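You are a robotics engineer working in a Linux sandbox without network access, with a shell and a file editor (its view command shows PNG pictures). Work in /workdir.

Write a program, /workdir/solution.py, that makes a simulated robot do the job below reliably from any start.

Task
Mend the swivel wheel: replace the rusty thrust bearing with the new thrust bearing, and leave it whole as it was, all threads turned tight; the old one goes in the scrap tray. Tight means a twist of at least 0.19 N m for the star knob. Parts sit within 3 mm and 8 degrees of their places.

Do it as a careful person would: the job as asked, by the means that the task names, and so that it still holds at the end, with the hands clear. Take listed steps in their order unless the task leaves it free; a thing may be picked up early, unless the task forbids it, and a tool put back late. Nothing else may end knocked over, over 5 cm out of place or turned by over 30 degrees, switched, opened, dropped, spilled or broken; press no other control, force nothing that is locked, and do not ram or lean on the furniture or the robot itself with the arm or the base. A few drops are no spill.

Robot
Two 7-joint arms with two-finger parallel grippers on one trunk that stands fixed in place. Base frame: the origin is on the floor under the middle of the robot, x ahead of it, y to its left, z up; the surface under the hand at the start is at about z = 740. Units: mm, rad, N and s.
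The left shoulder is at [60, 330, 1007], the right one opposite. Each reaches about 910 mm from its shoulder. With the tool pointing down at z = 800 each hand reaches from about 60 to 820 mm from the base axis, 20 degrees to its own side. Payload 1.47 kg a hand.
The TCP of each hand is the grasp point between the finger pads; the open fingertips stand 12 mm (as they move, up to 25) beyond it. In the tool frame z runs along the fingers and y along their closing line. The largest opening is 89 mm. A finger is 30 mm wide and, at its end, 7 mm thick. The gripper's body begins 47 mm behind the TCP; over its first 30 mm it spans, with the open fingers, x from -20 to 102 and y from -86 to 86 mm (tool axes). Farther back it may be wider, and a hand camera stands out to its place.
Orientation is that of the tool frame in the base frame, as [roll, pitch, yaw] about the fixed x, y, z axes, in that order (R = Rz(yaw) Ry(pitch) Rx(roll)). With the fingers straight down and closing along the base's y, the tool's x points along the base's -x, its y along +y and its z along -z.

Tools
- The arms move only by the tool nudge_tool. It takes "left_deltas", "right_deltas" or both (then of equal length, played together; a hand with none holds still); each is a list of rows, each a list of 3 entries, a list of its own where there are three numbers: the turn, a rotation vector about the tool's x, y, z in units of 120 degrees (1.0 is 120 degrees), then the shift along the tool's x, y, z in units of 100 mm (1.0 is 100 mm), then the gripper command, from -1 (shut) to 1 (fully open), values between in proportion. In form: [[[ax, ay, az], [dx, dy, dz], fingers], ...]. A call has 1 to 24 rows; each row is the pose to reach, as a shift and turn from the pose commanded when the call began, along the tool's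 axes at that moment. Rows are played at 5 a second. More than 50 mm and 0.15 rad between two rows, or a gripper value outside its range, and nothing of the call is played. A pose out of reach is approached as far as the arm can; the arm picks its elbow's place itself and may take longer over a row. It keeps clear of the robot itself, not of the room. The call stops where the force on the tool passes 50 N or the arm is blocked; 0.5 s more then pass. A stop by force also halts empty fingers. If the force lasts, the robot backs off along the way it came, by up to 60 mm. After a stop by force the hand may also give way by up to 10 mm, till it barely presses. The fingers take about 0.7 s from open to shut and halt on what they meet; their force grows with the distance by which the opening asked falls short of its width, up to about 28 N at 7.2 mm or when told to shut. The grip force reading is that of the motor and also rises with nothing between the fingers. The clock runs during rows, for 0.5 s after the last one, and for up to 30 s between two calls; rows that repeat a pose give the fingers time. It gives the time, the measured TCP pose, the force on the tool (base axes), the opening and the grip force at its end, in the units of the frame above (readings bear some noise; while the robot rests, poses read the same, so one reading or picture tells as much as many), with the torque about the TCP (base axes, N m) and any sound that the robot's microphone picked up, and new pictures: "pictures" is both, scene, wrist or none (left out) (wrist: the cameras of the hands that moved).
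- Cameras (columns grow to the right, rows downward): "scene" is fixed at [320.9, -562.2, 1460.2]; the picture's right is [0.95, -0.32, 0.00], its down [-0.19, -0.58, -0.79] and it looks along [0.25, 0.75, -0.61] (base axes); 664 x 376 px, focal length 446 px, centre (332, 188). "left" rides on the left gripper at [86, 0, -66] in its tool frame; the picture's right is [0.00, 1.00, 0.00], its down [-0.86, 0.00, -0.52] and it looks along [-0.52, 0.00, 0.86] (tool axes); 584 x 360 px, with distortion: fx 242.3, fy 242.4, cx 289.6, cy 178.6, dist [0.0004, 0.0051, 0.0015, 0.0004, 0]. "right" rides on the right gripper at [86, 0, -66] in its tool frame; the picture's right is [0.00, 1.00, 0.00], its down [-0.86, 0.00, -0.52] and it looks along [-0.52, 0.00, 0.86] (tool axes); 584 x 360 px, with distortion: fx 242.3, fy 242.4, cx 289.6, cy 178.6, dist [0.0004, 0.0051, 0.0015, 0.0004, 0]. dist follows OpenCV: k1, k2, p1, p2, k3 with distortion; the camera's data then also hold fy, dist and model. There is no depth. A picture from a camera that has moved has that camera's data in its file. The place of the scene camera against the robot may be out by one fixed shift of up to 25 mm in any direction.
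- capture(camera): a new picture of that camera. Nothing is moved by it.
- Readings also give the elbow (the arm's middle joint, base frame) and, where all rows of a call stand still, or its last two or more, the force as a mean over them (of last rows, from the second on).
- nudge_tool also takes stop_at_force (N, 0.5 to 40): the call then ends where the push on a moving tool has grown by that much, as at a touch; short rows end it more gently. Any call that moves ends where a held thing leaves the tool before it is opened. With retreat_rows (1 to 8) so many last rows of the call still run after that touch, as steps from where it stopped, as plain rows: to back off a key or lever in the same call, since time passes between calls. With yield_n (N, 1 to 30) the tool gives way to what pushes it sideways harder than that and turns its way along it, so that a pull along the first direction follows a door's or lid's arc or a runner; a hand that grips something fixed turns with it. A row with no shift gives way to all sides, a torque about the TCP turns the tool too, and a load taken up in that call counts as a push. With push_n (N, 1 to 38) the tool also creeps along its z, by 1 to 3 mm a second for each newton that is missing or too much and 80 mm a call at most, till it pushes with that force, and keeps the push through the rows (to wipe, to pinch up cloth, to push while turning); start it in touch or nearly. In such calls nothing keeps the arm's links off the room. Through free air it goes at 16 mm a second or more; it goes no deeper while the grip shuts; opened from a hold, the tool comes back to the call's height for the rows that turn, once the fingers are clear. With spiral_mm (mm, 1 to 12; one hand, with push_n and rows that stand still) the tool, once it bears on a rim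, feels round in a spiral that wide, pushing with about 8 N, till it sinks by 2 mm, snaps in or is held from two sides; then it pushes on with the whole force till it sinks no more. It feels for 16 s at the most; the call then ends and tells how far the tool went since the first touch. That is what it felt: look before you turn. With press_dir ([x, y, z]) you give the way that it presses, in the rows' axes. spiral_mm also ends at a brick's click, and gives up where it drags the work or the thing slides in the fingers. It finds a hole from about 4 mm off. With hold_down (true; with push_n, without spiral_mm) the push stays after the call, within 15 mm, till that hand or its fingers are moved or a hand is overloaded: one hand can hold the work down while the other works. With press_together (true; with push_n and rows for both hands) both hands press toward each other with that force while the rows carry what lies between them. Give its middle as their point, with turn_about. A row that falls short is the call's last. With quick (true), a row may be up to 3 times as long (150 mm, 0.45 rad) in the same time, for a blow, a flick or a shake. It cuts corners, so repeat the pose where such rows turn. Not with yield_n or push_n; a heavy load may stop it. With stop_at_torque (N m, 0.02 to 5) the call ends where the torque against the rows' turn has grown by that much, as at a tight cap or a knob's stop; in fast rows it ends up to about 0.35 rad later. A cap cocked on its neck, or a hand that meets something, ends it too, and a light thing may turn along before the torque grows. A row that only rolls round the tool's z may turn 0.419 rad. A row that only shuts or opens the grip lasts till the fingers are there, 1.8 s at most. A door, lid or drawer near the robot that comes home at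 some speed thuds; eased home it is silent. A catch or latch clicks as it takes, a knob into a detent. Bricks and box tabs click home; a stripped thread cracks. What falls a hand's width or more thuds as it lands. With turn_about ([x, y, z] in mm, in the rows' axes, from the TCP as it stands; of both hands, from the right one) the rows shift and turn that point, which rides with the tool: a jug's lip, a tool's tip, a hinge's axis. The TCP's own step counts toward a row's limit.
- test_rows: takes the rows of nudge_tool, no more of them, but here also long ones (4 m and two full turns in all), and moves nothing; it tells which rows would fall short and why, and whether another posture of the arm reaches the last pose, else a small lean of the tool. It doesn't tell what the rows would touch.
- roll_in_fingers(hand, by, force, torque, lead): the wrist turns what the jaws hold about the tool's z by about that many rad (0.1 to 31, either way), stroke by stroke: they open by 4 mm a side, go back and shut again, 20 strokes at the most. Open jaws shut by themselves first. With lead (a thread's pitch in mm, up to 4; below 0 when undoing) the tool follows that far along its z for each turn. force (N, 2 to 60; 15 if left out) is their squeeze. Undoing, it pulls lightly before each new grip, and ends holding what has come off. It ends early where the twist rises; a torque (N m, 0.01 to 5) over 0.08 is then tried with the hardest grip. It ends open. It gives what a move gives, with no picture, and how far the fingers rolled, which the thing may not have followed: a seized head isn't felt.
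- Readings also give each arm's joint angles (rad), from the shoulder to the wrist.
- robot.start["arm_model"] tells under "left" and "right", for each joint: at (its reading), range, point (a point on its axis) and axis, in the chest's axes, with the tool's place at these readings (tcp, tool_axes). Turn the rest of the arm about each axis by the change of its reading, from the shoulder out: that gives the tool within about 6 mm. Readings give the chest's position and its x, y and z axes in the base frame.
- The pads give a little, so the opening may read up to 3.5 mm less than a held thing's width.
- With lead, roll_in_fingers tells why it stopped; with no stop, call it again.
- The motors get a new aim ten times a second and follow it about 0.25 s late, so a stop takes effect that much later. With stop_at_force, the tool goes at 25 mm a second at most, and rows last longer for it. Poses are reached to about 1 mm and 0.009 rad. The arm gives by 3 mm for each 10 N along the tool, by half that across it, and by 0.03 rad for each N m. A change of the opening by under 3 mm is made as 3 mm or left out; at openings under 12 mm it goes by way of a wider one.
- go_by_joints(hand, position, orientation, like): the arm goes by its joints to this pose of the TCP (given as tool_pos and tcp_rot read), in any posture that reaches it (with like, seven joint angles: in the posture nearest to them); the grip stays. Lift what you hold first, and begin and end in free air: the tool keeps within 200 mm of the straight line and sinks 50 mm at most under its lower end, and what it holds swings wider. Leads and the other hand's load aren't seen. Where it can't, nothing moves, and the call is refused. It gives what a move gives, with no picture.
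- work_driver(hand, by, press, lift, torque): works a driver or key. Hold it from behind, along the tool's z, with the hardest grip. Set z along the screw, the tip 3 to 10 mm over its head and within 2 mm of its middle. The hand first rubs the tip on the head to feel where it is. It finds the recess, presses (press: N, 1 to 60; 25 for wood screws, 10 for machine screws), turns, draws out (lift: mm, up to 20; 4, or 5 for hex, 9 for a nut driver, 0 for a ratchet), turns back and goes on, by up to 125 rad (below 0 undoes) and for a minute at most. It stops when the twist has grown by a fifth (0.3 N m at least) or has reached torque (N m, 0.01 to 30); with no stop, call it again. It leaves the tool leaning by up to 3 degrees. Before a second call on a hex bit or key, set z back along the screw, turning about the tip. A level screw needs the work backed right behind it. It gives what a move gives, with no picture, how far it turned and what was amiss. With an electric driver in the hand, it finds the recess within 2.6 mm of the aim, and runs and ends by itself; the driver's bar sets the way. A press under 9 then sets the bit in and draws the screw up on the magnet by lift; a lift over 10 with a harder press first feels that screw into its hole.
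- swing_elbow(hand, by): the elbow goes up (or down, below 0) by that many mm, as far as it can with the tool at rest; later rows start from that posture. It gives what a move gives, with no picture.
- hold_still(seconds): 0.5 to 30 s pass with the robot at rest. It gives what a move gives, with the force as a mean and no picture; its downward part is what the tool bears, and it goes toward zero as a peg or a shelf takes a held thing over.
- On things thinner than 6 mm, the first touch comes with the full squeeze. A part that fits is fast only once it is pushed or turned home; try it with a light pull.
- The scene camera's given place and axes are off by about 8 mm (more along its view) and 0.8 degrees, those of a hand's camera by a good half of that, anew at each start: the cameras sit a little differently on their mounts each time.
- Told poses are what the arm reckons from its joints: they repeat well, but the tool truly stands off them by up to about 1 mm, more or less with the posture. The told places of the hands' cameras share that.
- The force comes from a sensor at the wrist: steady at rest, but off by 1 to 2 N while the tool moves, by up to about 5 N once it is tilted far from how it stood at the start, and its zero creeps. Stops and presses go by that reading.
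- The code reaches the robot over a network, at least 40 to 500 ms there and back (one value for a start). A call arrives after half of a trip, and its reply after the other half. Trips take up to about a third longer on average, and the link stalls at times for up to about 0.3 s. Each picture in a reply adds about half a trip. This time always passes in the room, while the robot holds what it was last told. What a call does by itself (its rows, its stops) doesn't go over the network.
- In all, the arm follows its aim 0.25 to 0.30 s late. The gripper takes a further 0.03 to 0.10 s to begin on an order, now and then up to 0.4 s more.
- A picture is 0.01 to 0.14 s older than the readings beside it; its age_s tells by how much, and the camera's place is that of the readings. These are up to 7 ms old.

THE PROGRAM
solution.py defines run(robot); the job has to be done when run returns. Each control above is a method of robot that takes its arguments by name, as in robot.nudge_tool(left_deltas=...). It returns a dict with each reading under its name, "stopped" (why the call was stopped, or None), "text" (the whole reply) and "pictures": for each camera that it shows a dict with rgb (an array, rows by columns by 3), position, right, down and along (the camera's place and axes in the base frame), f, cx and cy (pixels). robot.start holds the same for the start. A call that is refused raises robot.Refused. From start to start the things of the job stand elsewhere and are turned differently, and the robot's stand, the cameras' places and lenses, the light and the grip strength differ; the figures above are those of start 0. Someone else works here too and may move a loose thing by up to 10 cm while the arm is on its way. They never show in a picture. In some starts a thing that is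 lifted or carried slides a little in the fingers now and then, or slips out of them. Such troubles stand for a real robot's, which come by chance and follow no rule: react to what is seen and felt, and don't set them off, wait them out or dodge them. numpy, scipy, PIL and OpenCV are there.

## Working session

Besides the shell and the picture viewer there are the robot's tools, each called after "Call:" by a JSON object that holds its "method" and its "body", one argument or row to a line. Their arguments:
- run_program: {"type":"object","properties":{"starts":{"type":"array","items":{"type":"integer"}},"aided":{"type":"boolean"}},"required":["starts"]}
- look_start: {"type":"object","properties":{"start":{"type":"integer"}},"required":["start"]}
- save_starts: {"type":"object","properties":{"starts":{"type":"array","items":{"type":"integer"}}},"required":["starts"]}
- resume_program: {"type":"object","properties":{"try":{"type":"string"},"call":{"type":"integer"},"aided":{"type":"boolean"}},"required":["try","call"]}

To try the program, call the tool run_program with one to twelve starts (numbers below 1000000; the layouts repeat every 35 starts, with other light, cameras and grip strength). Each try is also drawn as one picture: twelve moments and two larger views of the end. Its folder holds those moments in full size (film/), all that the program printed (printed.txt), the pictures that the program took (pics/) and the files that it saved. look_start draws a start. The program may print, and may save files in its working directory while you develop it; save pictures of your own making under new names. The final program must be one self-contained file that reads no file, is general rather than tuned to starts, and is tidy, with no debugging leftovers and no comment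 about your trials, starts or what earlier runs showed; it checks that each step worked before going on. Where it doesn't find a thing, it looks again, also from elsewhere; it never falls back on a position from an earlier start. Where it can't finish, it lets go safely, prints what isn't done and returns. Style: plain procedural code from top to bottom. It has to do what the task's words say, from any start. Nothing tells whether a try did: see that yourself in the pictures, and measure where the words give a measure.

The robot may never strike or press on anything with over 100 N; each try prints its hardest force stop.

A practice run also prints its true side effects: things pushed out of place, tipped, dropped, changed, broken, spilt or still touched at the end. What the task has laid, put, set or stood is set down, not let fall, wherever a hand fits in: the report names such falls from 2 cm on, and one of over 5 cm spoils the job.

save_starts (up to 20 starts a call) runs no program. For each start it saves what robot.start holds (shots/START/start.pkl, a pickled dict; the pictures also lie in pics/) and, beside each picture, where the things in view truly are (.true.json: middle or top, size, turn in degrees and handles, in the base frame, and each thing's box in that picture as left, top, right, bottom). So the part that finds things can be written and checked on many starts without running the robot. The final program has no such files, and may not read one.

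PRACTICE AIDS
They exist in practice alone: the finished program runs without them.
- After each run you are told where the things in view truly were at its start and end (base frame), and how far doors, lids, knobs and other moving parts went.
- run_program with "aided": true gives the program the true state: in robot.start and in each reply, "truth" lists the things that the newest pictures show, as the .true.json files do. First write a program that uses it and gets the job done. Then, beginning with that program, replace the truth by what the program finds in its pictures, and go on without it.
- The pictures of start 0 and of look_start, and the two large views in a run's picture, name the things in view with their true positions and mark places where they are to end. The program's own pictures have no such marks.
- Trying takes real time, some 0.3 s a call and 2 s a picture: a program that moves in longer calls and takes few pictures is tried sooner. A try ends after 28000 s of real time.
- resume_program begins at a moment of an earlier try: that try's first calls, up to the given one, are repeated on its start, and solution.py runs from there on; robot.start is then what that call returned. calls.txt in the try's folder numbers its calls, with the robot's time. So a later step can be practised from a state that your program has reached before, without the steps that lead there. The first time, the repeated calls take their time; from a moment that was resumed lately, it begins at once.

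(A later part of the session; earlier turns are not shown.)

```bash
cd /workdir && ls && wc -l main.py
```

```text
dev.py
dims.py
e1.py
e2.py
e3.py
e4.py
e5.py
e6.py
e7.py
last.sh
lib0.py
main.py
mont.py
mounts.pkl
pics
runs
shots
solution.py
start0
summ.py
t1.py
t2.py
t3.py
t4.py
t5.py
t6.py
t7.py
v
vis.py
1160 main.py
```

```bash
cd /workdir && sed -n 1,420p main.py
```

```text
"""Mend the swivel wheel: swap its rusty thrust bearing for the new one.

The hand cameras are first set right against the robot's own fingers. Parts are then found by laying
their outlines on the pictures' edges, and are moved one at a time; each move is checked by eye.
Lengths are in mm. A pose is a pair (rotation, origin). A hand's stance is (x, y, z, yaw, lean).
"""
import cv2
import numpy as np
from scipy.spatial.transform import Rotation

UP = np.array([0.0, 0.0, 1.0])
RAISE = np.array([0.0, 0.0, 1.0, 0.0, 0.0])
UNTURNED = np.eye(3)
SIDES = {"left": 1, "right": -1}

# Heights above the fork's plate.
TABLE, BOARD, STEM_TOP = -125.0, -113.0, 79.0
SEATS = {"rusty bearing": 0.0, "new bearing": 0.0, "bracket": 12.0, "collar": 54.0, "knob": 67.0}

ROUGH_TABLE_HEIGHT = 740.0
THREAD_PITCH = 1.75
TIGHT = 0.3
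LEANS = (0.0, 0.15, -0.15, 0.3, -0.3, 0.45, -0.45, 0.6, -0.6, -0.78, -0.95)
YAWS = np.radians(np.arange(0, 360, 15))

# The plan of the table, as a grid.
CELL = 2.0
GRID = np.stack(np.meshgrid(np.arange(100, 1000, CELL), np.arange(-700, 700, CELL), indexing="ij"), -1)

job = {}


class Mishap(Exception):
    """A step went wrong, and may be tried again."""


# ---------------------------------------------------------------- shapes


def unit(vectors):
    return vectors / np.maximum(np.linalg.norm(vectors, axis=-1, keepdims=True), 1e-9)


def turn(axis, angle=1.0):
    return Rotation.from_rotvec(np.asarray(axis, float) * angle).as_matrix()


def turn_onto(source, target):
    """The least rotation that brings one direction onto another."""
    axis = np.cross(source, target)
    if np.linalg.norm(axis) < 1e-6:
        axis = np.cross(source, [0.0, 1.0, 1e-3])
    return turn(unit(axis), np.arccos(np.clip(unit(source) @ unit(target), -1, 1)))


def wrap(angle):
    return (angle + np.pi) % (2 * np.pi) - np.pi


def heading(vector):
    return np.arctan2(vector[1], vector[0])


def lattice(xs, ys, zs):
    return np.stack(np.meshgrid(xs, ys, zs, indexing="ij"), -1).reshape(-1, 3).astype(float)


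def placed(points, pose):
    return points @ pose[0].T + pose[1]


def chained(outer, inner):
    return outer[0] @ inner[0], placed(inner[1], outer)


def inverse(pose):
    return pose[0].T, -pose[1] @ pose[0]


def solid_edges(levels, hollow, smooth):
    """Sample the edges of a pile of outlines: point, direction, both faces' normals, and sharpness."""
    ahead = np.roll(levels, -1, axis=1)
    normals = unit(np.cross(ahead - levels + np.roll(ahead - levels, -1, axis=0),
                            np.roll(levels + ahead, -1, axis=0) - levels - ahead))
    above, below = normals.copy(), np.roll(normals, 1, axis=0)
    if not hollow:
        above[-1], below[0] = UP, -UP
    lines = [(levels[i, j], ahead[i, j], above[i, j], below[i, j], True)
             for i in range(len(levels)) for j in range(levels.shape[1])]
    lines += [(levels[i, j], levels[i + 1, j], normals[i, j], normals[i, j - 1], not smooth)
              for i in range(len(levels) - 1) for j in range(levels.shape[1])]
    samples = []
    for a, b, left, right, sharp in lines:
        count = max(1, round(np.linalg.norm(b - a) / 2.5))
        for share in (np.arange(count) + 0.5) / count:
            samples.append([*(a + share * (b - a)), *unit(b - a), *left, *right, sharp and left @ right < 0.5])
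    return np.array(samples)


def round_solid(profile, hole=0.0, lobes=0.0):
    """A solid of revolution from (radius, height) pairs; lobes gives it five bulges."""
    angles = np.linspace(0, 2 * np.pi, 60 if lobes else 40, endpoint=False)
    rings = list(profile) + ([(hole, profile[-1][1]), (hole, profile[0][1])] if hole else [])
    reach = np.array(rings)[:, :1] + lobes * np.cos(5 * angles)
    levels = np.stack([reach * np.cos(angles), reach * np.sin(angles), np.array(rings)[:, 1:] + 0 * reach], -1)
    return {"corners": levels[:len(profile)].reshape(-1, 3), "edges": solid_edges(levels, bool(hole), True),
            "profile": np.array(profile), "hole": hole, "lobes": lobes}


def box_solid(xs, ys, zs):
    (x0, x1), (y0, y1) = sorted(xs), sorted(ys)
    levels = np.array([[(x0, y0, z), (x1, y0, z), (x1, y1, z), (x0, y1, z)] for z in sorted(zs)], float)
    return {"corners": levels.reshape(-1, 3), "edges": solid_edges(levels, False, False)}


def inside(solids, points, margin):
    """Which points lie deeper than margin in any of the solids."""
    hit = np.zeros(points.shape[:-1], bool)
    x, y, z = points[..., 0], points[..., 1], points[..., 2]
    for solid in solids:
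        low, high = solid["corners"].min(0) + margin, solid["corners"].max(0) - margin
        within = (z > low[2]) & (z < high[2])
        if "profile" in solid:
            radius = np.hypot(x, y)
            reach = np.interp(z, solid["profile"][:, 1], solid["profile"][:, 0]) - margin
            if solid["lobes"]:
                reach = reach + solid["lobes"] * np.cos(5 * np.arctan2(y, x))
            hit |= within & (radius < reach) & (radius > (solid["hole"] + margin if solid["hole"] else -1))
        else:
            hit |= within & (x > low[0]) & (x < high[0]) & (y > low[1]) & (y < high[1])
    return hit


def shape(solids, colour, creases=False, **traits):
    """Join solids to one shape; creases says that its inner edges show in a picture."""
    edges = [solid["edges"][~inside([other for other in solids if other is not solid], solid["edges"][:, :3], -0.1)]
             for solid in solids]
    return {"solids": solids, "hulls": [solid["corners"] for solid in solids], "edges": np.vstack(edges),
            "corners": np.vstack([solid["corners"] for solid in solids]), "colour": colour, "creases": creases, **traits}


def ring(radius, colour):
    return shape([round_solid([(radius, 0), (radius, 12)], hole=8.6)], colour, creases=True,
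                 middle=np.array([0, 0, 6.0]), rests=[(0, 0, -1), (1, 0, 0)], symmetry=0)


# rests lists the ways a thing can lie (its downward direction, upright first); symmetry 0 is round.
THINGS = {
    "rusty bearing": ring(19.8, "rust"),
    "new bearing": ring(19.8, "grey"),
    "collar": ring(15.0, "grey"),
    "bracket": shape([round_solid([(14.8, 0), (14.8, 42)], hole=8.6), box_solid((-2.5, 2.5), (14, 40.1), (0.1, 35.5)),
                      box_solid((-27.5, 27.5), (40.1, 43.8), (0.3, 41.5))], "blue", middle=np.array([0, 14.5, 25.0]),
                     rests=[(0, 0, -1), (0, 0, 1), (0, 1, 0), (0.956, -0.294, 0), (-0.956, -0.294, 0)], symmetry=1),
    "knob": shape([round_solid([(11.75, 0), (11.75, 12.75)]),
                   round_solid([(21.0, 12.75), (22.3, 14.25), (22.3, 22.4), (19.6, 25.7)], lobes=1.95)], "dark",
                  middle=np.array([0, 0, 19.0]), rests=[(0, 0, -1), (0, 0, 1), (-1, 0, 0), (-0.83, 0, -0.55)], symmetry=5),
    "tray": shape([box_solid((-59, 59), (-59, 59), (0, 28))], "yellow",
                  middle=np.array([0, 0, 14.0]), rests=[(0, 0, -1)], symmetry=4),
}
TRAY_HULLS = [lattice((-60, 60), (-60, 60), (0, 4))] + [
    lattice(xs, ys, (0, 28)) for wall in ((-60, -57), (57, 60)) for xs, ys in ((wall, (-60, 60)), ((-60, 60), wall))]
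# Round the stem: the board, then the cradle with the fork, the stem itself, and the card behind them.
BOARD_HULL = lattice((-110, 190), (-320, 320), (TABLE, BOARD))
FIXTURE_HULLS = [lattice((-35, 35), (-102, 27), (BOARD, 0)), lattice((-2, 2), (-2, 2), (0, STEM_TOP)),
                 lattice((180, 400), (-220, 220), (TABLE, 150))]


def tip_reach(opening):
    """How far the fingertips stand beyond the TCP."""
    return float(np.interp(opening, [0, 27, 36, 45, 53, 67, 89], [24.5, 24.8, 24.3, 23.6, 22.4, 19.4, 12.2]))


def finger_shape(opening):
    """Both fingers as the hand's camera sees them, in the tool frame."""
    tip, gap = tip_reach(opening) - 2.55, opening / 2 - 0.15 - 0.005 * opening
    fingers = shape([box_solid((-width, width), (side * (gap + inner), side * (gap + outer)), (tip - back, tip - front))
                     for side in (-1, 1) for width, inner, outer, front, back in
                     ((13.7, 0, 1.87, 0.3, 35.7), (15.1, 1.87, 7.2, 0, 50), (7.9, 6.2, 13.7, 9.7, 50))], "dark")
    edges = fingers["edges"]
    fingers["edges"] = edges[edges[:, 2] > tip - np.where(edges[:, 0] < 0, 38, 32)]
    return fingers


def gripper_hulls(opening):
    """The room that the hand needs, as boxes in the tool frame."""
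    tip, gap = tip_reach(opening), opening / 2
    boxes = [((-20, 20), (-62, 62), (-80, -47)), ((-32, 32), (-62, 62), (-115, -80)), ((-62, -20), (-32, 32), (-118, -72)),
             ((-46, 46), (-62, 62), (-300, -115)), ((20, 104), (-26, 26), (-92, -47))]
    for side in (-1, 1):
        boxes += [((-width, width), (side * gap, side * (gap + thick)), heights) for width, thick, heights in
                  ((15, 7.5, (tip - 40, tip)), (9, 14, (tip - 40, tip - 11)), (20, 28, (tip - 50, tip - 35)), (20, 42, (-80, tip - 48)))]
    return [lattice(*box) for box in boxes]


def cloud(hulls):
    """Points all over the faces of boxes."""
    faces = []
    for hull in hulls:
        low, high = hull.min(0), hull.max(0)
        points = lattice(*(np.linspace(a, b, 2 + int((b - a) / 9)) for a, b in zip(low, high)))
        faces.append(points[(np.isclose(points, low) | np.isclose(points, high)).any(1)])
    return np.vstack(faces)


# ---------------------------------------------------------------- pictures


def step_up(values, low, high):
    return np.clip((values - low) / (high - low), 0, 1).astype(np.float32)


def blur(image, sigma):
    return cv2.GaussianBlur(image.astype(np.float32), (0, 0), sigma)


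def told_camera(picture):
    axes = np.array([picture["right"], picture["down"], picture["along"]], float).T
    return Rotation.from_matrix(axes).as_matrix(), np.array(picture["position"], float)


def make_view(picture, camera):
    """A picture with its camera's pose and its colour classes, judged against the wood round about."""
    rgb = blur(picture["rgb"], 0.7)
    logs = np.log(blur(rgb, 0.7) + 6)
    light, cool, red = logs.mean(2), logs[..., 2] - logs[..., 0], logs[..., 0] - logs[..., 1]
    wood = (cool < -0.25) & (cool > -1.2) & (light > np.percentile(light, 30))
    if wood.mean() < 0.05:
        wood = light > np.median(light)
    light, cool, red = (values - np.median(values[wood]) for values in (light, cool, red))
    wood = (np.abs(cool) < 0.2) & (np.abs(red) < 0.12) & (light > -1.2)
    cooler = cool - blur(cool * wood, 20) / (blur(wood, 20) + 0.05)
    blue = step_up(cool, 0.85, 1.2)
    colours = {"wood": wood.astype(np.float32), "blue": blue,
               "dark": step_up(-light, 0.5, 1.2) * (1 - blue),
               "grey": step_up(cooler, 0.08, 0.25) * (1 - blue) * step_up(light, -1.4, -1.0),
               "rust": step_up(red, 0.25, 0.45),
               "yellow": step_up(-cool - red, 0.55, 0.9) * step_up(-red, -0.4, -0.25)}
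    return {"rgb": rgb, "colours": colours, "camera": camera, "free": np.ones(wood.shape, np.float32),
            "focal": np.array([picture["f"], picture.get("fy", picture["f"])]),
            "centre": np.array([picture["cx"], picture["cy"]]) - 0.5,
            "dist": np.array(picture.get("dist", np.zeros(5)), float)}


def project(view, points):
    local = (points - view["camera"][1]) @ view["camera"][0]
    depth = np.maximum(local[..., 2], 1.0)
    x, y = np.clip(local[..., 0] / depth, -3, 3), np.clip(local[..., 1] / depth, -3, 3)
    k1, k2, p1, p2, k3 = view["dist"]
    r2 = x * x + y * y
    radial = 1 + r2 * (k1 + r2 * (k2 + r2 * k3))
    bent = np.stack([x * radial + 2 * p1 * x * y + p2 * (r2 + 2 * x * x),
                     y * radial + p1 * (r2 + 2 * y * y) + 2 * p2 * x * y], -1)
    return bent * view["focal"] + view["centre"]


def sample(image, pixels):
    if not pixels.size:
        return np.zeros(pixels.shape[:-1] + image.shape[2:])
    grid = np.ascontiguousarray(pixels.reshape(len(pixels), -1, 2), np.float32)
    return cv2.remap(image, grid, None, cv2.INTER_LINEAR).reshape(pixels.shape[:-1] + image.shape[2:])


def masked(view, hulls, pose):
    """The view without what these convex bodies cover."""
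    cover = np.zeros(view["free"].shape, np.uint8)
    for hull in hulls:
        cv2.fillConvexPoly(cover, cv2.convexHull(np.round(project(view, placed(hull, pose))).astype(np.int32)), 1)
    return {**view, "free": view["free"] * (1 - cv2.dilate(cover, np.ones((5, 5), np.uint8)))}


def visible_edges(view, model, pose):
    """The model's edge points that the camera sees, with their pixels and outward normals."""
    edges = model["edges"]
    sight = unit((view["camera"][1] - pose[1]) @ pose[0] - edges[:, :3])
    left, right = (edges[:, 6:9] * sight).sum(1) > 0, (edges[:, 9:12] * sight).sum(1) > 0
    keep = (left != right) | (left & right & (edges[:, 12] > 0) & model["creases"])
    edges, sight = edges[keep], sight[keep]
    steps = np.arange(1.0, 70.0, 2.0)
    if not model["creases"]:
        steps = np.r_[steps, -steps]
    edges = edges[~inside(model["solids"], edges[:, None, :3] + steps[:, None] * sight[:, None], 0.3).any(1)]
    points = placed(edges[:, :3], pose)
    pixels = project(view, points)
    normals = unit(project(view, points + edges[:, 3:6] @ pose[0].T) - pixels)[:, ::-1] * [1, -1]
    outward = project(view, points + (edges[:, 6:9] + edges[:, 9:12]) @ pose[0].T) - pixels
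    return points, pixels, normals * np.where((normals * outward).sum(1) < 0, -1, 1)[:, None]


def find_edges(view, model, pixels, normals, span):
    """Look along each normal for the picture's edge: its offset in pixels, and how clear it is."""
    offsets = np.arange(-span - 1.0, span + 1.01, 0.5)
    line = pixels[:, None] + offsets[:, None] * normals[:, None]
    side = normals[:, None, ::-1] * [1, -1]
    tone = (sample(view["rgb"], line) + sample(view["rgb"], line + side) + sample(view["rgb"], line - side)) / 3
    slope = np.linalg.norm(tone[:, 2:] - tone[:, :-2], axis=2) / (tone.mean(axis=(1, 2))[:, None] + 25)
    line, offsets = line[:, 1:-1], offsets[1:-1]
    worth = slope * np.exp(-0.5 * (offsets / span) ** 2) * sample(view["free"], line)
    if not model["creases"]:
        colour, across = view["colours"][model["colour"]], 2.5 * normals[:, None]
        worth *= step_up(sample(colour, line - across) - sample(colour, line + across), 0, 0.5)
    worth = worth[:, 1:-1] * (slope[:, 1:-1] >= slope[:, :-2]) * (slope[:, 1:-1] >= slope[:, 2:])
    rows, best = np.arange(len(pixels)), worth.argmax(1) + 1
    before, peak, after = slope[rows, best - 1], slope[rows, best], slope[rows, best + 1]
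    shift = np.clip(0.5 * (before - after) / np.minimum(before - 2 * peak + after, -1e-6), -0.5, 0.5)
    return offsets[best] + 0.5 * shift, step_up(worth.max(1), 0.02, 0.12)


def fit(sights, pose, freedom, pivot=None):
    """Move a pose till the models' edges lie on the pictures' edges; sights pairs views with models.

    freedom holds the shifts along, and turns about, the three axes that are to be expected.
    Returns the pose and the share of the edges that were found.
    """
    (rotation, origin), moved, share = pose, np.zeros(6), 0.0
    for span in (5, 4, 3, 2, 2):
        about = origin + rotation @ sights[0][1]["middle"] if pivot is None else pivot
        slopes, gaps, weights, count = [], [], [], 0
        for view, model in sights:
            points, pixels, normals = visible_edges(view, model, (rotation, origin))
            free = sample(view["free"], pixels) > 0.99
            count += max(free.sum(), 0.5 * len(free))
            points, pixels, normals = points[free], pixels[free], normals[free]
            gap, weight = find_edges(view, model, pixels, normals, span)
            pull = np.stack([((project(view, points + 0.1 * axis) - pixels) * normals).sum(1) / 0.1 for axis in UNTURNED], 1)
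            slopes.append(np.c_[pull, np.cross(points - about, pull)] * freedom)
            gaps.append(gap)
            weights.append(weight)
        slopes, gaps, weights = np.vstack(slopes), np.concatenate(gaps), np.concatenate(weights)
        change = np.zeros(6)
        for scale in np.geomspace(span, max(0.6, span / 4), 5):
            robust = 0.4 * weights / (1 + ((gaps - slopes @ change) / scale) ** 2) ** 2
            change = np.linalg.solve((slopes.T * robust) @ slopes + np.eye(6), slopes.T @ (robust * gaps) - moved)
        moved += change
        spin = turn((change * freedom)[3:])
        rotation, origin = spin @ rotation, about + spin @ (origin - about) + (change * freedom)[:3]
        share = float(np.sum(weights * np.exp(-0.5 * ((gaps - slopes @ change) / 0.8) ** 2)) / max(count, 1))
    return (rotation, origin), share


def likeness(view, model, pose, shifts):
    """How well the picture shows the model's outline and colour, for each shift of the pose."""
    points, _, normals = visible_edges(view, model, pose)
    stride = 1 + len(points) // 90
    pixels, across = project(view, points[::stride] + shifts[:, None]), 2.2 * normals[::stride]
    inner, outer = sample(view["rgb"], pixels - across), sample(view["rgb"], pixels + across)
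    edge = step_up(np.linalg.norm(inner - outer, axis=2) / ((inner + outer).mean(2) / 2 + 25), 0.05, 0.4)
    colour = view["colours"][model["colour"]]
    parting = sample(colour, pixels - across) - sample(colour, pixels + across)
    return ((edge + parting) * sample(view["free"], pixels)).mean(1)


def seek(view, model, poses, shifts, freedom):
    """Try each pose at each shift, refine the likeliest, and return the best fit."""
    tried = []
    for rotation, origin in poses:
        scores = likeness(view, model, (rotation, origin), shifts)
        tried.append((scores.max(), (rotation, origin + shifts[scores.argmax()])))
    tried.sort(key=lambda entry: -entry[0])
    return max((fit([(view, model)], pose, freedom) for _, pose in tried[:6]), key=lambda entry: entry[1])


def spins(model, upright=True):
    """The turns about the vertical that give a thing another look."""
    period = 360 / model["symmetry"] if model["symmetry"] and upright else 1 if upright else 360
    return [turn(UP, np.radians(angle)) for angle in np.arange(0, period, 9)]


def resting(model, rotation, spot, level):
    """The pose of a thing that lies on this level with its middle over the spot."""
    origin = np.append(spot[:2], 0.0) - rotation @ model["middle"]
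    origin[2] = level - (model["corners"] @ rotation[2]).min()
    return rotation, origin


def sightings(view, name, level):
    """Spots where a patch of the thing's colour and size lies on this level, the clearest first."""
    model = THINGS[name]
    radius = np.ptp(model["corners"][:, 0]) / 2 / CELL
    view = masked(view, FIXTURE_HULLS, job["stack"])
    for other, pose in job["places"].items():
        if other != name and on_stem(other):
            view = masked(view, THINGS[other]["hulls"], pose)
    points = np.dstack([GRID, np.full(GRID.shape[:2], level + model["middle"][2])])
    patch = sample(view["colours"][model["colour"]] * view["free"], project(view, points))
    score = blur(patch, 0.6 * radius) - blur(patch, 1.6 * radius)
    peaks = (score > 0.06) & (score == cv2.dilate(score, np.ones((21, 21), np.uint8)))
    return points[peaks][np.argsort(-score[peaks])]


# ---------------------------------------------------------------- moving


def order(control, **arguments):
    try:
        job["now"] = getattr(job["robot"], control)(**arguments)
    except job["robot"].Refused as refusal:
        raise Mishap(f"{control} was refused: {refusal}") from None
    return job["now"]["stopped"] or ""


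def reading(name):
    return np.array(job["now"][f"{job['hand']}_{name}"], float)


def tool_pose():
    return Rotation.from_euler("xyz", reading("tcp_rot")).as_matrix(), reading("tool_pos")


def pose_of(stance):
    """At yaw 0 the camera is on the robot's side; a lean over 0 lowers the camera's side."""
    return turn(UP, stance[3]) @ turn([0, 1, 0], -stance[4]) @ np.diag([-1.0, 1.0, -1.0]), np.array(stance[:3])


def bearing_from_shoulder(hand, stance):
    return heading(stance[:3] - job["shoulders"][hand])


def present_stance():
    """The stance of the working hand, with its yaw counted as the wrist is wound."""
```

```bash
cd /workdir && sed -n 420,800p main.py
```

```text
    """The stance of the working hand, with its yaw counted as the wrist is wound."""
    axes, position = tool_pose()
    wound = bearing_from_shoulder(job["hand"], position) + np.pi + SIDES[job["hand"]] * reading("joint angles")[6]
    yaw = wound + wrap(np.arctan2(-axes[0, 1], axes[1, 1]) - wound)
    return np.r_[position, yaw, np.arctan2(-axes[2, 0], -axes[2, 2])]


def unwound(target):
    """The same stance, with the yaw that the wrist gets to without passing the end of its roll."""
    yaw, line = present_stance()[3], bearing_from_shoulder(job["hand"], target)
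    change = wrap(target[3] - yaw)
    return np.r_[target[:3], yaw + change if abs(change) < 0.2 else line + (target[3] - line) % (2 * np.pi), target[4]]


def strain(hand, stance):
    """How awkward a stance is for the arm; endless where it is out of reach."""
    along = pose_of(stance)[0][:, 2]
    arm = stance[:3] - 247 * along - job["shoulders"][hand]
    slack = 649 - np.linalg.norm(arm - 76 * unit(arm - (arm @ along) * along))
    roll = abs(wrap(stance[3] - bearing_from_shoulder(hand, stance)))
    if slack < 0 or roll < 0.2 or stance[0] < 230:
        return np.inf
    return 0.15 * max(0, 30 - slack) + 4 * max(0, 0.6 - roll)


def play(rows, **options):
    """Play (turn, shift) rows with the working hand, and notice a load that has got away."""
    grip = float(np.clip(job["openings"][job["hand"]] / 44.5 - 1, -1, 1))
    rows = [[(np.array(spin) / np.radians(120)).tolist(), (np.array(shift) / 100).tolist(), grip] for spin, shift in rows]
    stopped = order("nudge_tool", **{job["hand"] + "_deltas": rows}, **options)
    name = job["held"]
    if name and ("held thing" in stopped or reading("grip_width") < 19):
        job["held"], job["traces"][name] = None, placed(THINGS[name]["middle"], chained(tool_pose(), job["hold"]))
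        raise Mishap(f"the {name} slipped out of the fingers")
    return stopped


def stand_still(**options):
    return play([((0, 0, 0), (0, 0, 0))], **options)


def set_opening(opening):
    job["openings"][job["hand"]] = opening
    stand_still()


def move(target, step=30.0, touch=None):
    """Go straight to a stance. With touch, stop at that force, and tell whether that happened."""
    target = unwound(target)
    for _ in range(8):
        (axes, here), start = tool_pose(), present_stance()
        count = int(max(np.linalg.norm((target - start)[:3]) / step, np.abs(target - start)[3:].sum() / 0.12)) + 1
        poses = [pose_of(start + (target - start) * row / count) for row in range(1, min(count, 24) + 1)]
        rows = [(Rotation.from_matrix(axes.T @ rotation).as_rotvec(), (origin - here) @ axes) for rotation, origin in poses]
        stopped = play(rows, **({"stop_at_force": touch} if touch else {}))
        if stopped and touch:
            return True
        if stopped or count <= 24:
            break
    miss = np.abs(target - present_stance())
    if stopped or miss[:3].max() > 6 or miss[3:].max() > 0.08:
        raise Mishap(f"the hand fell short: {stopped or 'out of reach'}")
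    return False


def height_map(margin, skip=None):
    """The height of whatever is known to stand on the table, widened by a margin."""
    bodies = [placed(hull, job["stack"]) for hull in [BOARD_HULL] + FIXTURE_HULLS]
    for name, pose in job["places"].items():
        if name != skip:
            bodies += [placed(hull, pose) for hull in (TRAY_HULLS if name == "tray" else THINGS[name]["hulls"])]
    heights = np.full(GRID.shape[:2], job["stack"][1][2] + TABLE, np.float32)
    for body in sorted(bodies, key=lambda body: body[:, 2].max()):
        cv2.fillConvexPoly(heights, cv2.convexHull(np.stack(cells(body)[::-1], 1)), float(body[:, 2].max()))
    size = 2 * round(margin / CELL) + 1
    return cv2.dilate(heights, cv2.getStructuringElement(cv2.MORPH_ELLIPSE, (size, size)))


def cells(points):
    index = np.clip(np.round((points[:, :2] - GRID[0, 0]) / CELL), 0, np.array(GRID.shape[:2]) - 1).astype(np.int32)
    return index[:, 0], index[:, 1]


def rise(heights, points):
    """How far these points must go up to be clear of the height map."""
    return float((heights[cells(points)] - points[:, 2]).max())


def hand_cloud():
    """The working hand with its load, as points in the tool frame."""
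    points = cloud(gripper_hulls(float(reading("grip_width"))))
    if job["held"]:
        points = np.vstack([points, placed(cloud(THINGS[job["held"]]["hulls"]), job["hold"])])
    return points


def is_near(target):
    miss = np.abs(unwound(target) - present_stance())
    return miss[:3].max() < 8 and miss[3:].max() < 0.15


def travel(target):
    """Go to a stance: straight up, across over all that is in the way, and straight down."""
    start, target = present_stance(), unwound(target)
    if not is_near(target):
        heights, points = height_map(14), hand_cloud()
        clear = 11 + max(stance[2] + rise(heights, placed(points, pose_of(stance))) for stance in np.linspace(start, target, 30))
        for end in (start, target):
            if end[2] < clear - 2:
                move(end + RAISE * (clear - end[2]))
    move(target)


def lift_clear(least=40.0):
    """Rise straight up, gently, till the hand and its load are over what they were among."""
    start = present_stance()
    lift = max(least, 11 + rise(height_map(6), placed(hand_cloud(), pose_of(start))))
    return not move(start + RAISE * lift, step=5, touch=10)


def rest_stance(hand):
    return np.array([300.0, 400.0 * SIDES[hand], 1150.0, 0.8 * SIDES[hand], 0.0])


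def use(hand):
    """Go on with this hand; the other one waits out of the way."""
    if hand != job["hand"]:
        (travel if job["stack"] else move)(rest_stance(job["hand"]))
        job["hand"] = hand
    if hand not in job["mounts"]:
        calibrate()


# ---------------------------------------------------------------- looking


def snapshot():
    stand_still(pictures="wrist")
    return job["now"]["pictures"][job["hand"]]


def calibrate():
    """Find where the hand's camera truly sits, from the outline of the fingers over the table."""
    side = SIDES[job["hand"]]
    for x, y, yaw in ((340, 160, 0.2), (300, 60, 0.5), (380, 260, 1.0)):
        move(np.array([x, side * y, 1100, side * yaw, -0.6]))
        sights = []
        for opening in (46, 89):
            set_opening(opening)
            picture = snapshot()
            told = chained(inverse(tool_pose()), told_camera(picture))
            sights.append((make_view(picture, told), finger_shape(float(reading("grip_width")))))
        shifts = lattice(*[np.arange(-15, 15.1, 1.25)] * 3)
        scores = sum(likeness(view, fingers, (UNTURNED, np.zeros(3)), shifts) for view, fingers in sights)
        pose, share = max((fit(sights, (UNTURNED, shift), [5, 5, 5, 0.008, 0.008, 0.008], told[1])
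                           for shift in shifts[np.argsort(-scores)[:6]]), key=lambda entry: entry[1])
        if share > 0.6:
            job["mounts"][job["hand"]] = chained(inverse(pose), told)
            return
    raise Mishap("the fingers aren't clear in the hand's camera")


def look():
    """A view from the working hand, less what its fingers hide."""
    picture = snapshot()
    view = make_view(picture, chained(tool_pose(), job["mounts"][job["hand"]]))
    view = masked(view, gripper_hulls(float(reading("grip_width")))[5:], tool_pose())
    if job["held"]:
        measure_hold(view)
        view = masked(view, THINGS[job["held"]]["hulls"], chained(tool_pose(), job["hold"]))
    return view


def look_at(point, nearest=180.0):
    """A view of a point from as near as the arms and the room allow."""
    heights, points, options = height_map(14), hand_cloud(), []
    axes, eye = job["mounts"][job["hand"]]
    for hand in [job["hand"]] if job["held"] else SIDES:
        for distance, yaw, lean in lattice(nearest + np.array([0, 60, 140]), YAWS, (0, 0.3, -0.3, -0.6)):
            stance = np.r_[point - pose_of([0, 0, 0, yaw, lean])[0] @ (eye + distance * axes[:, 2]), yaw, lean]
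            sight_line = np.linspace(placed(eye, pose_of(stance)), point, 20)[:-3]
            cost = strain(hand, stance) + distance / 10 + 6 * abs(lean) + effort(hand, stance)
            if cost < np.inf and rise(heights, placed(points, pose_of(stance))) < -11:
                options.append((cost + 40 * (rise(heights, sight_line) > 0), hand, stance))
    if not options:
        return None
    _, hand, stance = min(options, key=lambda option: option[0])
    use(hand)
    travel(stance)
    return look()


def effort(hand, stance):
    return abs(unwound(stance)[3] - present_stance()[3]) if hand == job["hand"] else 25.0


def measure_hold(view):
    """Bring up to date how the load sits between the fingers."""
    model, (rotation, origin) = THINGS[job["held"]], job["hold"]
    view = {**view, "camera": job["mounts"][job["hand"]]}
    if model["colour"] != "dark":
        view["free"] = np.ones_like(view["free"])
    middle = placed(model["middle"], job["hold"])
    shifts = lattice(np.arange(-8, 8.1, 1), [0], np.arange(-8, 14.1, 1))
    turned = [rotation @ spin for spin in (spins(model) if job["held"] == "knob" else [UNTURNED])]
    best, best_share = None, 0.25
    for tilts, looseness in (([0.0], 0.003), (np.arange(-0.9, 0.91, 0.1), 0.1)):
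        poses = [centred(model, turn([0, 1, 0], tilt) @ way, middle) for tilt in tilts for way in turned]
        pose, share = seek(view, model, poses, shifts, [3, 0.5, 3, 0.003, looseness, 0.2 if job["held"] == "knob" else 0.01])
        if share > best_share:
            best, best_share = pose, share + 0.1
        if share > 0.75:
            break
    if best:
        job["hold"] = best


def centred(model, rotation, middle):
    """The pose in the tool frame of a thing that the fingers have shut on."""
    across = model["corners"] @ rotation[1]
    origin = middle - rotation @ model["middle"]
    origin[1] = -(across.min() + across.max()) / 2
    return rotation, origin


def on_stem(name):
    offset = job["places"][name][1] - job["stack"][1]
    return np.linalg.norm(offset[:2]) < 5 and -5 < offset[2] < STEM_TOP + 5


def accept(view, name, pose, share):
    """Note a thing's pose if both its outline and its colour are there."""
    model = THINGS[name]
    _, pixels, normals = visible_edges(view, model, pose)
    pixels = pixels - 2.5 * normals
    free = sample(view["free"], pixels)
    colour = (sample(view["colours"][model["colour"]], pixels) * free).sum() / max(free.sum(), 1)
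    if share < 0.42 or colour < 0.25:
        return False
    job["places"][name] = pose
    job["traces"][name] = placed(model["middle"], pose)
    return True


def see_on_stem(view, name):
    model, (rotation, origin) = THINGS[name], job["stack"]
    poses = [(spin @ rotation, origin + SEATS[name] * UP) for spin in spins(model)]
    shifts = lattice([0], [0], np.arange(0, STEM_TOP - SEATS[name] + 1))
    return accept(view, name, *seek(view, model, poses, shifts, [0.8, 0.8, 1.2, 0.01, 0.01, 0.15]))


def see_loose(view, name):
    """Find a loose thing in the view: first as it was last seen, then lying any way, anywhere."""
    model, floor = THINGS[name], job["stack"][1][2]
    shifts, freedom = lattice(*[np.arange(-16, 16.1, 2)] * 2, [0]), [4, 4, 1.2, 0.005, 0.005, 0.15]
    if name in job["places"]:
        pose = job["places"][name]
        lowest = placed(model["corners"], pose)[:, 2].min()
        level = min(floor + np.array([TABLE, BOARD, BOARD + 4, 0]), key=lambda level: abs(level - lowest))
        found, share = seek(view, model, [resting(model, pose[0], placed(model["middle"], pose), level)], shifts, freedom)
        if share > 0.6 and accept(view, name, found, share):
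            return True
    for spot in sightings(view, name, floor + TABLE + 6)[:3]:
        poses = [resting(model, spin @ turn_onto(np.array(down, float), -UP), spot, floor + level)
                 for down in model["rests"] for spin in spins(model, down[2] in (-1, 1)) for level in (TABLE, BOARD)]
        if accept(view, name, *seek(view, model, poses, shifts, freedom)):
            return True
    return False


def see(view, name):
    over_stem = np.linalg.norm((job["traces"][name] - job["stack"][1])[:2]) < 30
    return over_stem and see_on_stem(view, name) or see_loose(view, name)


def surveys(name):
    """Views of the table from one side after another."""
    yield from job.pop("first views " + name, [])
    yield make_view(*(lambda picture: (picture, told_camera(picture)))(job["robot"].capture(camera="scene")["pictures"]["scene"]))
    for offset in ((-160, 0), (0, 160), (0, -160), (90, 0), (-200, 250), (-200, -250)):
        view = look_at(placed(np.array([*offset, TABLE]), job["stack"]), 330)
        if view:
            yield view


def find(name):
    """Look for a thing where it was last, then all round, and go near to make sure."""
    job["places"].pop(name, None)
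    table = job["stack"][1][2] + TABLE
    nearest = 280 if name == "tray" else 180
    if name in job["traces"]:
        trace = job["traces"][name]
        if np.linalg.norm((trace - job["stack"][1])[:2]) < 30:
            view = look_at(job["stack"][1] + (SEATS[name] + 25) * UP)
            if view and see_on_stem(view, name):
                return
        view = look_at(np.r_[trace[:2], table + 15], nearest + 50)
        if view and see_loose(view, name):
            return
    for far_view in surveys(name):
        for spot in sightings(far_view, name, table + 6)[:2]:
            view = look_at(spot, nearest)
            if view and see_loose(view, name):
                return
    raise Mishap(f"the {name} isn't to be seen")


def guess_stack(views):
    """The likeliest place for a dark knob over a blue tube over a rusty ring."""
    places = lattice(np.arange(250, 900, 5), np.arange(-500, 500, 5), ROUGH_TABLE_HEIGHT - TABLE + np.arange(-30, 31, 10))
    votes = np.zeros(len(places))
    for view in views:
        facing = unit((view["camera"][1] - places) * [1, 1, 0])
        seen = [sample(blur(view["colours"][colour] * view["free"], 1.5),
                       project(view, places + radius * facing + height * UP).reshape(-1, 200, 2)).ravel()
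                for colour, radius, height in (("dark", 0, 88), ("blue", 15, 26), ("rust", 19, 8))]
        votes += np.prod(np.array(seen) + 0.15, axis=0)
    return places[votes.argmax()]


def measure_stack(guess):
    """Fit the knob from three sides for the stem's place, and the bracket for the way it faces."""
    knob, line = THINGS["knob"], bearing_from_shoulder(job["hand"], guess)
    side = SIDES[job["hand"]]
    move(np.r_[guess + [-45 * np.cos(line), -45 * np.sin(line), 160], line + 0.5 * side, 0])
    shifts = lattice(*[np.arange(-24, 24.1, 3)] * 2, np.arange(-24, 24.1, 8))
    freedom = [5, 5, 5, 0.003, 0.003, 0.2]
    pose, share = seek(look(), knob, [(spin, guess + SEATS["knob"] * UP) for spin in spins(knob)], shifts, freedom)
    if share < 0.4:
        return False
    views = []
    for angle in (0.5, 0.5 + np.pi / 2, 0.5 + np.pi):
        move(np.r_[pose[1] + 58 * UP, line + angle * side, 0])
        views.append(look())
        pose, share = fit([(view, knob) for view in views], pose, freedom)
    origin = pose[1] - SEATS["knob"] * UP
    views = [masked(masked(view, knob["hulls"], pose), THINGS["collar"]["hulls"], (UNTURNED, origin + SEATS["collar"] * UP))
             for view in views]
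    bracket, seat = THINGS["bracket"], origin + SEATS["bracket"] * UP
    spin = max(spins(bracket), key=lambda spin: sum(likeness(view, bracket, (spin, seat), np.zeros((1, 3)))[0] for view in views))
    (rotation, _), bracket_share = fit([(view, bracket) for view in views], (spin, seat), [1, 1, 1, 0.003, 0.003, 0.2])
    if min(share, bracket_share) < 0.4:
        return False
    job["stack"] = turn(UP, heading(rotation[:, 0])), origin
    for name in ("rusty bearing", "bracket", "collar", "knob"):
        job["places"][name] = pose if name == "knob" else (job["stack"][0], origin + SEATS[name] * UP)
        job["traces"][name] = job["places"][name][1]
    return True


def find_stack():
    views = [make_view(picture, told_camera(picture)) for picture in job["robot"].start["pictures"].values()]
    for name in ("tray", "new bearing"):
        job["first views " + name] = list(views)
    for x, y in ((330, 60), (420, 250), (420, -80)):
        guess = guess_stack(views)
        job["main"] = min(SIDES, key=lambda hand: np.linalg.norm(guess - job["shoulders"][hand]) + 10 * SIDES[hand])
        if not job["mounts"]:
            job["hand"] = next(hand for hand in SIDES if hand != job["main"])
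        use(job["main"])
        if measure_stack(guess):
            return
        move(present_stance() + 40 * RAISE)
        move(np.array([x, SIDES[job["hand"]] * y, 1120, 0.3 * SIDES[job["hand"]], 0]))
        views.append(look())
    raise Mishap("the swivel wheel isn't to be seen")


# ---------------------------------------------------------------- planning


def grip_lines(name):
    """The directions along which the fingers can shut on a thing, each with the points that they meet."""
    model, pose = THINGS[name], job["places"][name]
    corners = placed(model["corners"], pose)
    if name == "bracket":
        lines = [(pose[0][:, 1], corners), (pose[0][:, 0], placed(model["hulls"][0], pose))]
    elif abs(pose[0][2, 2]) < 0.95:
        lines = [(unit(np.cross(UP, pose[0][:, 2])), corners)]
    else:
        angles = heading(pose[0][:, 0]) + np.arange(5) * 2 * np.pi / 5 if name == "knob" else YAWS[:12]
```

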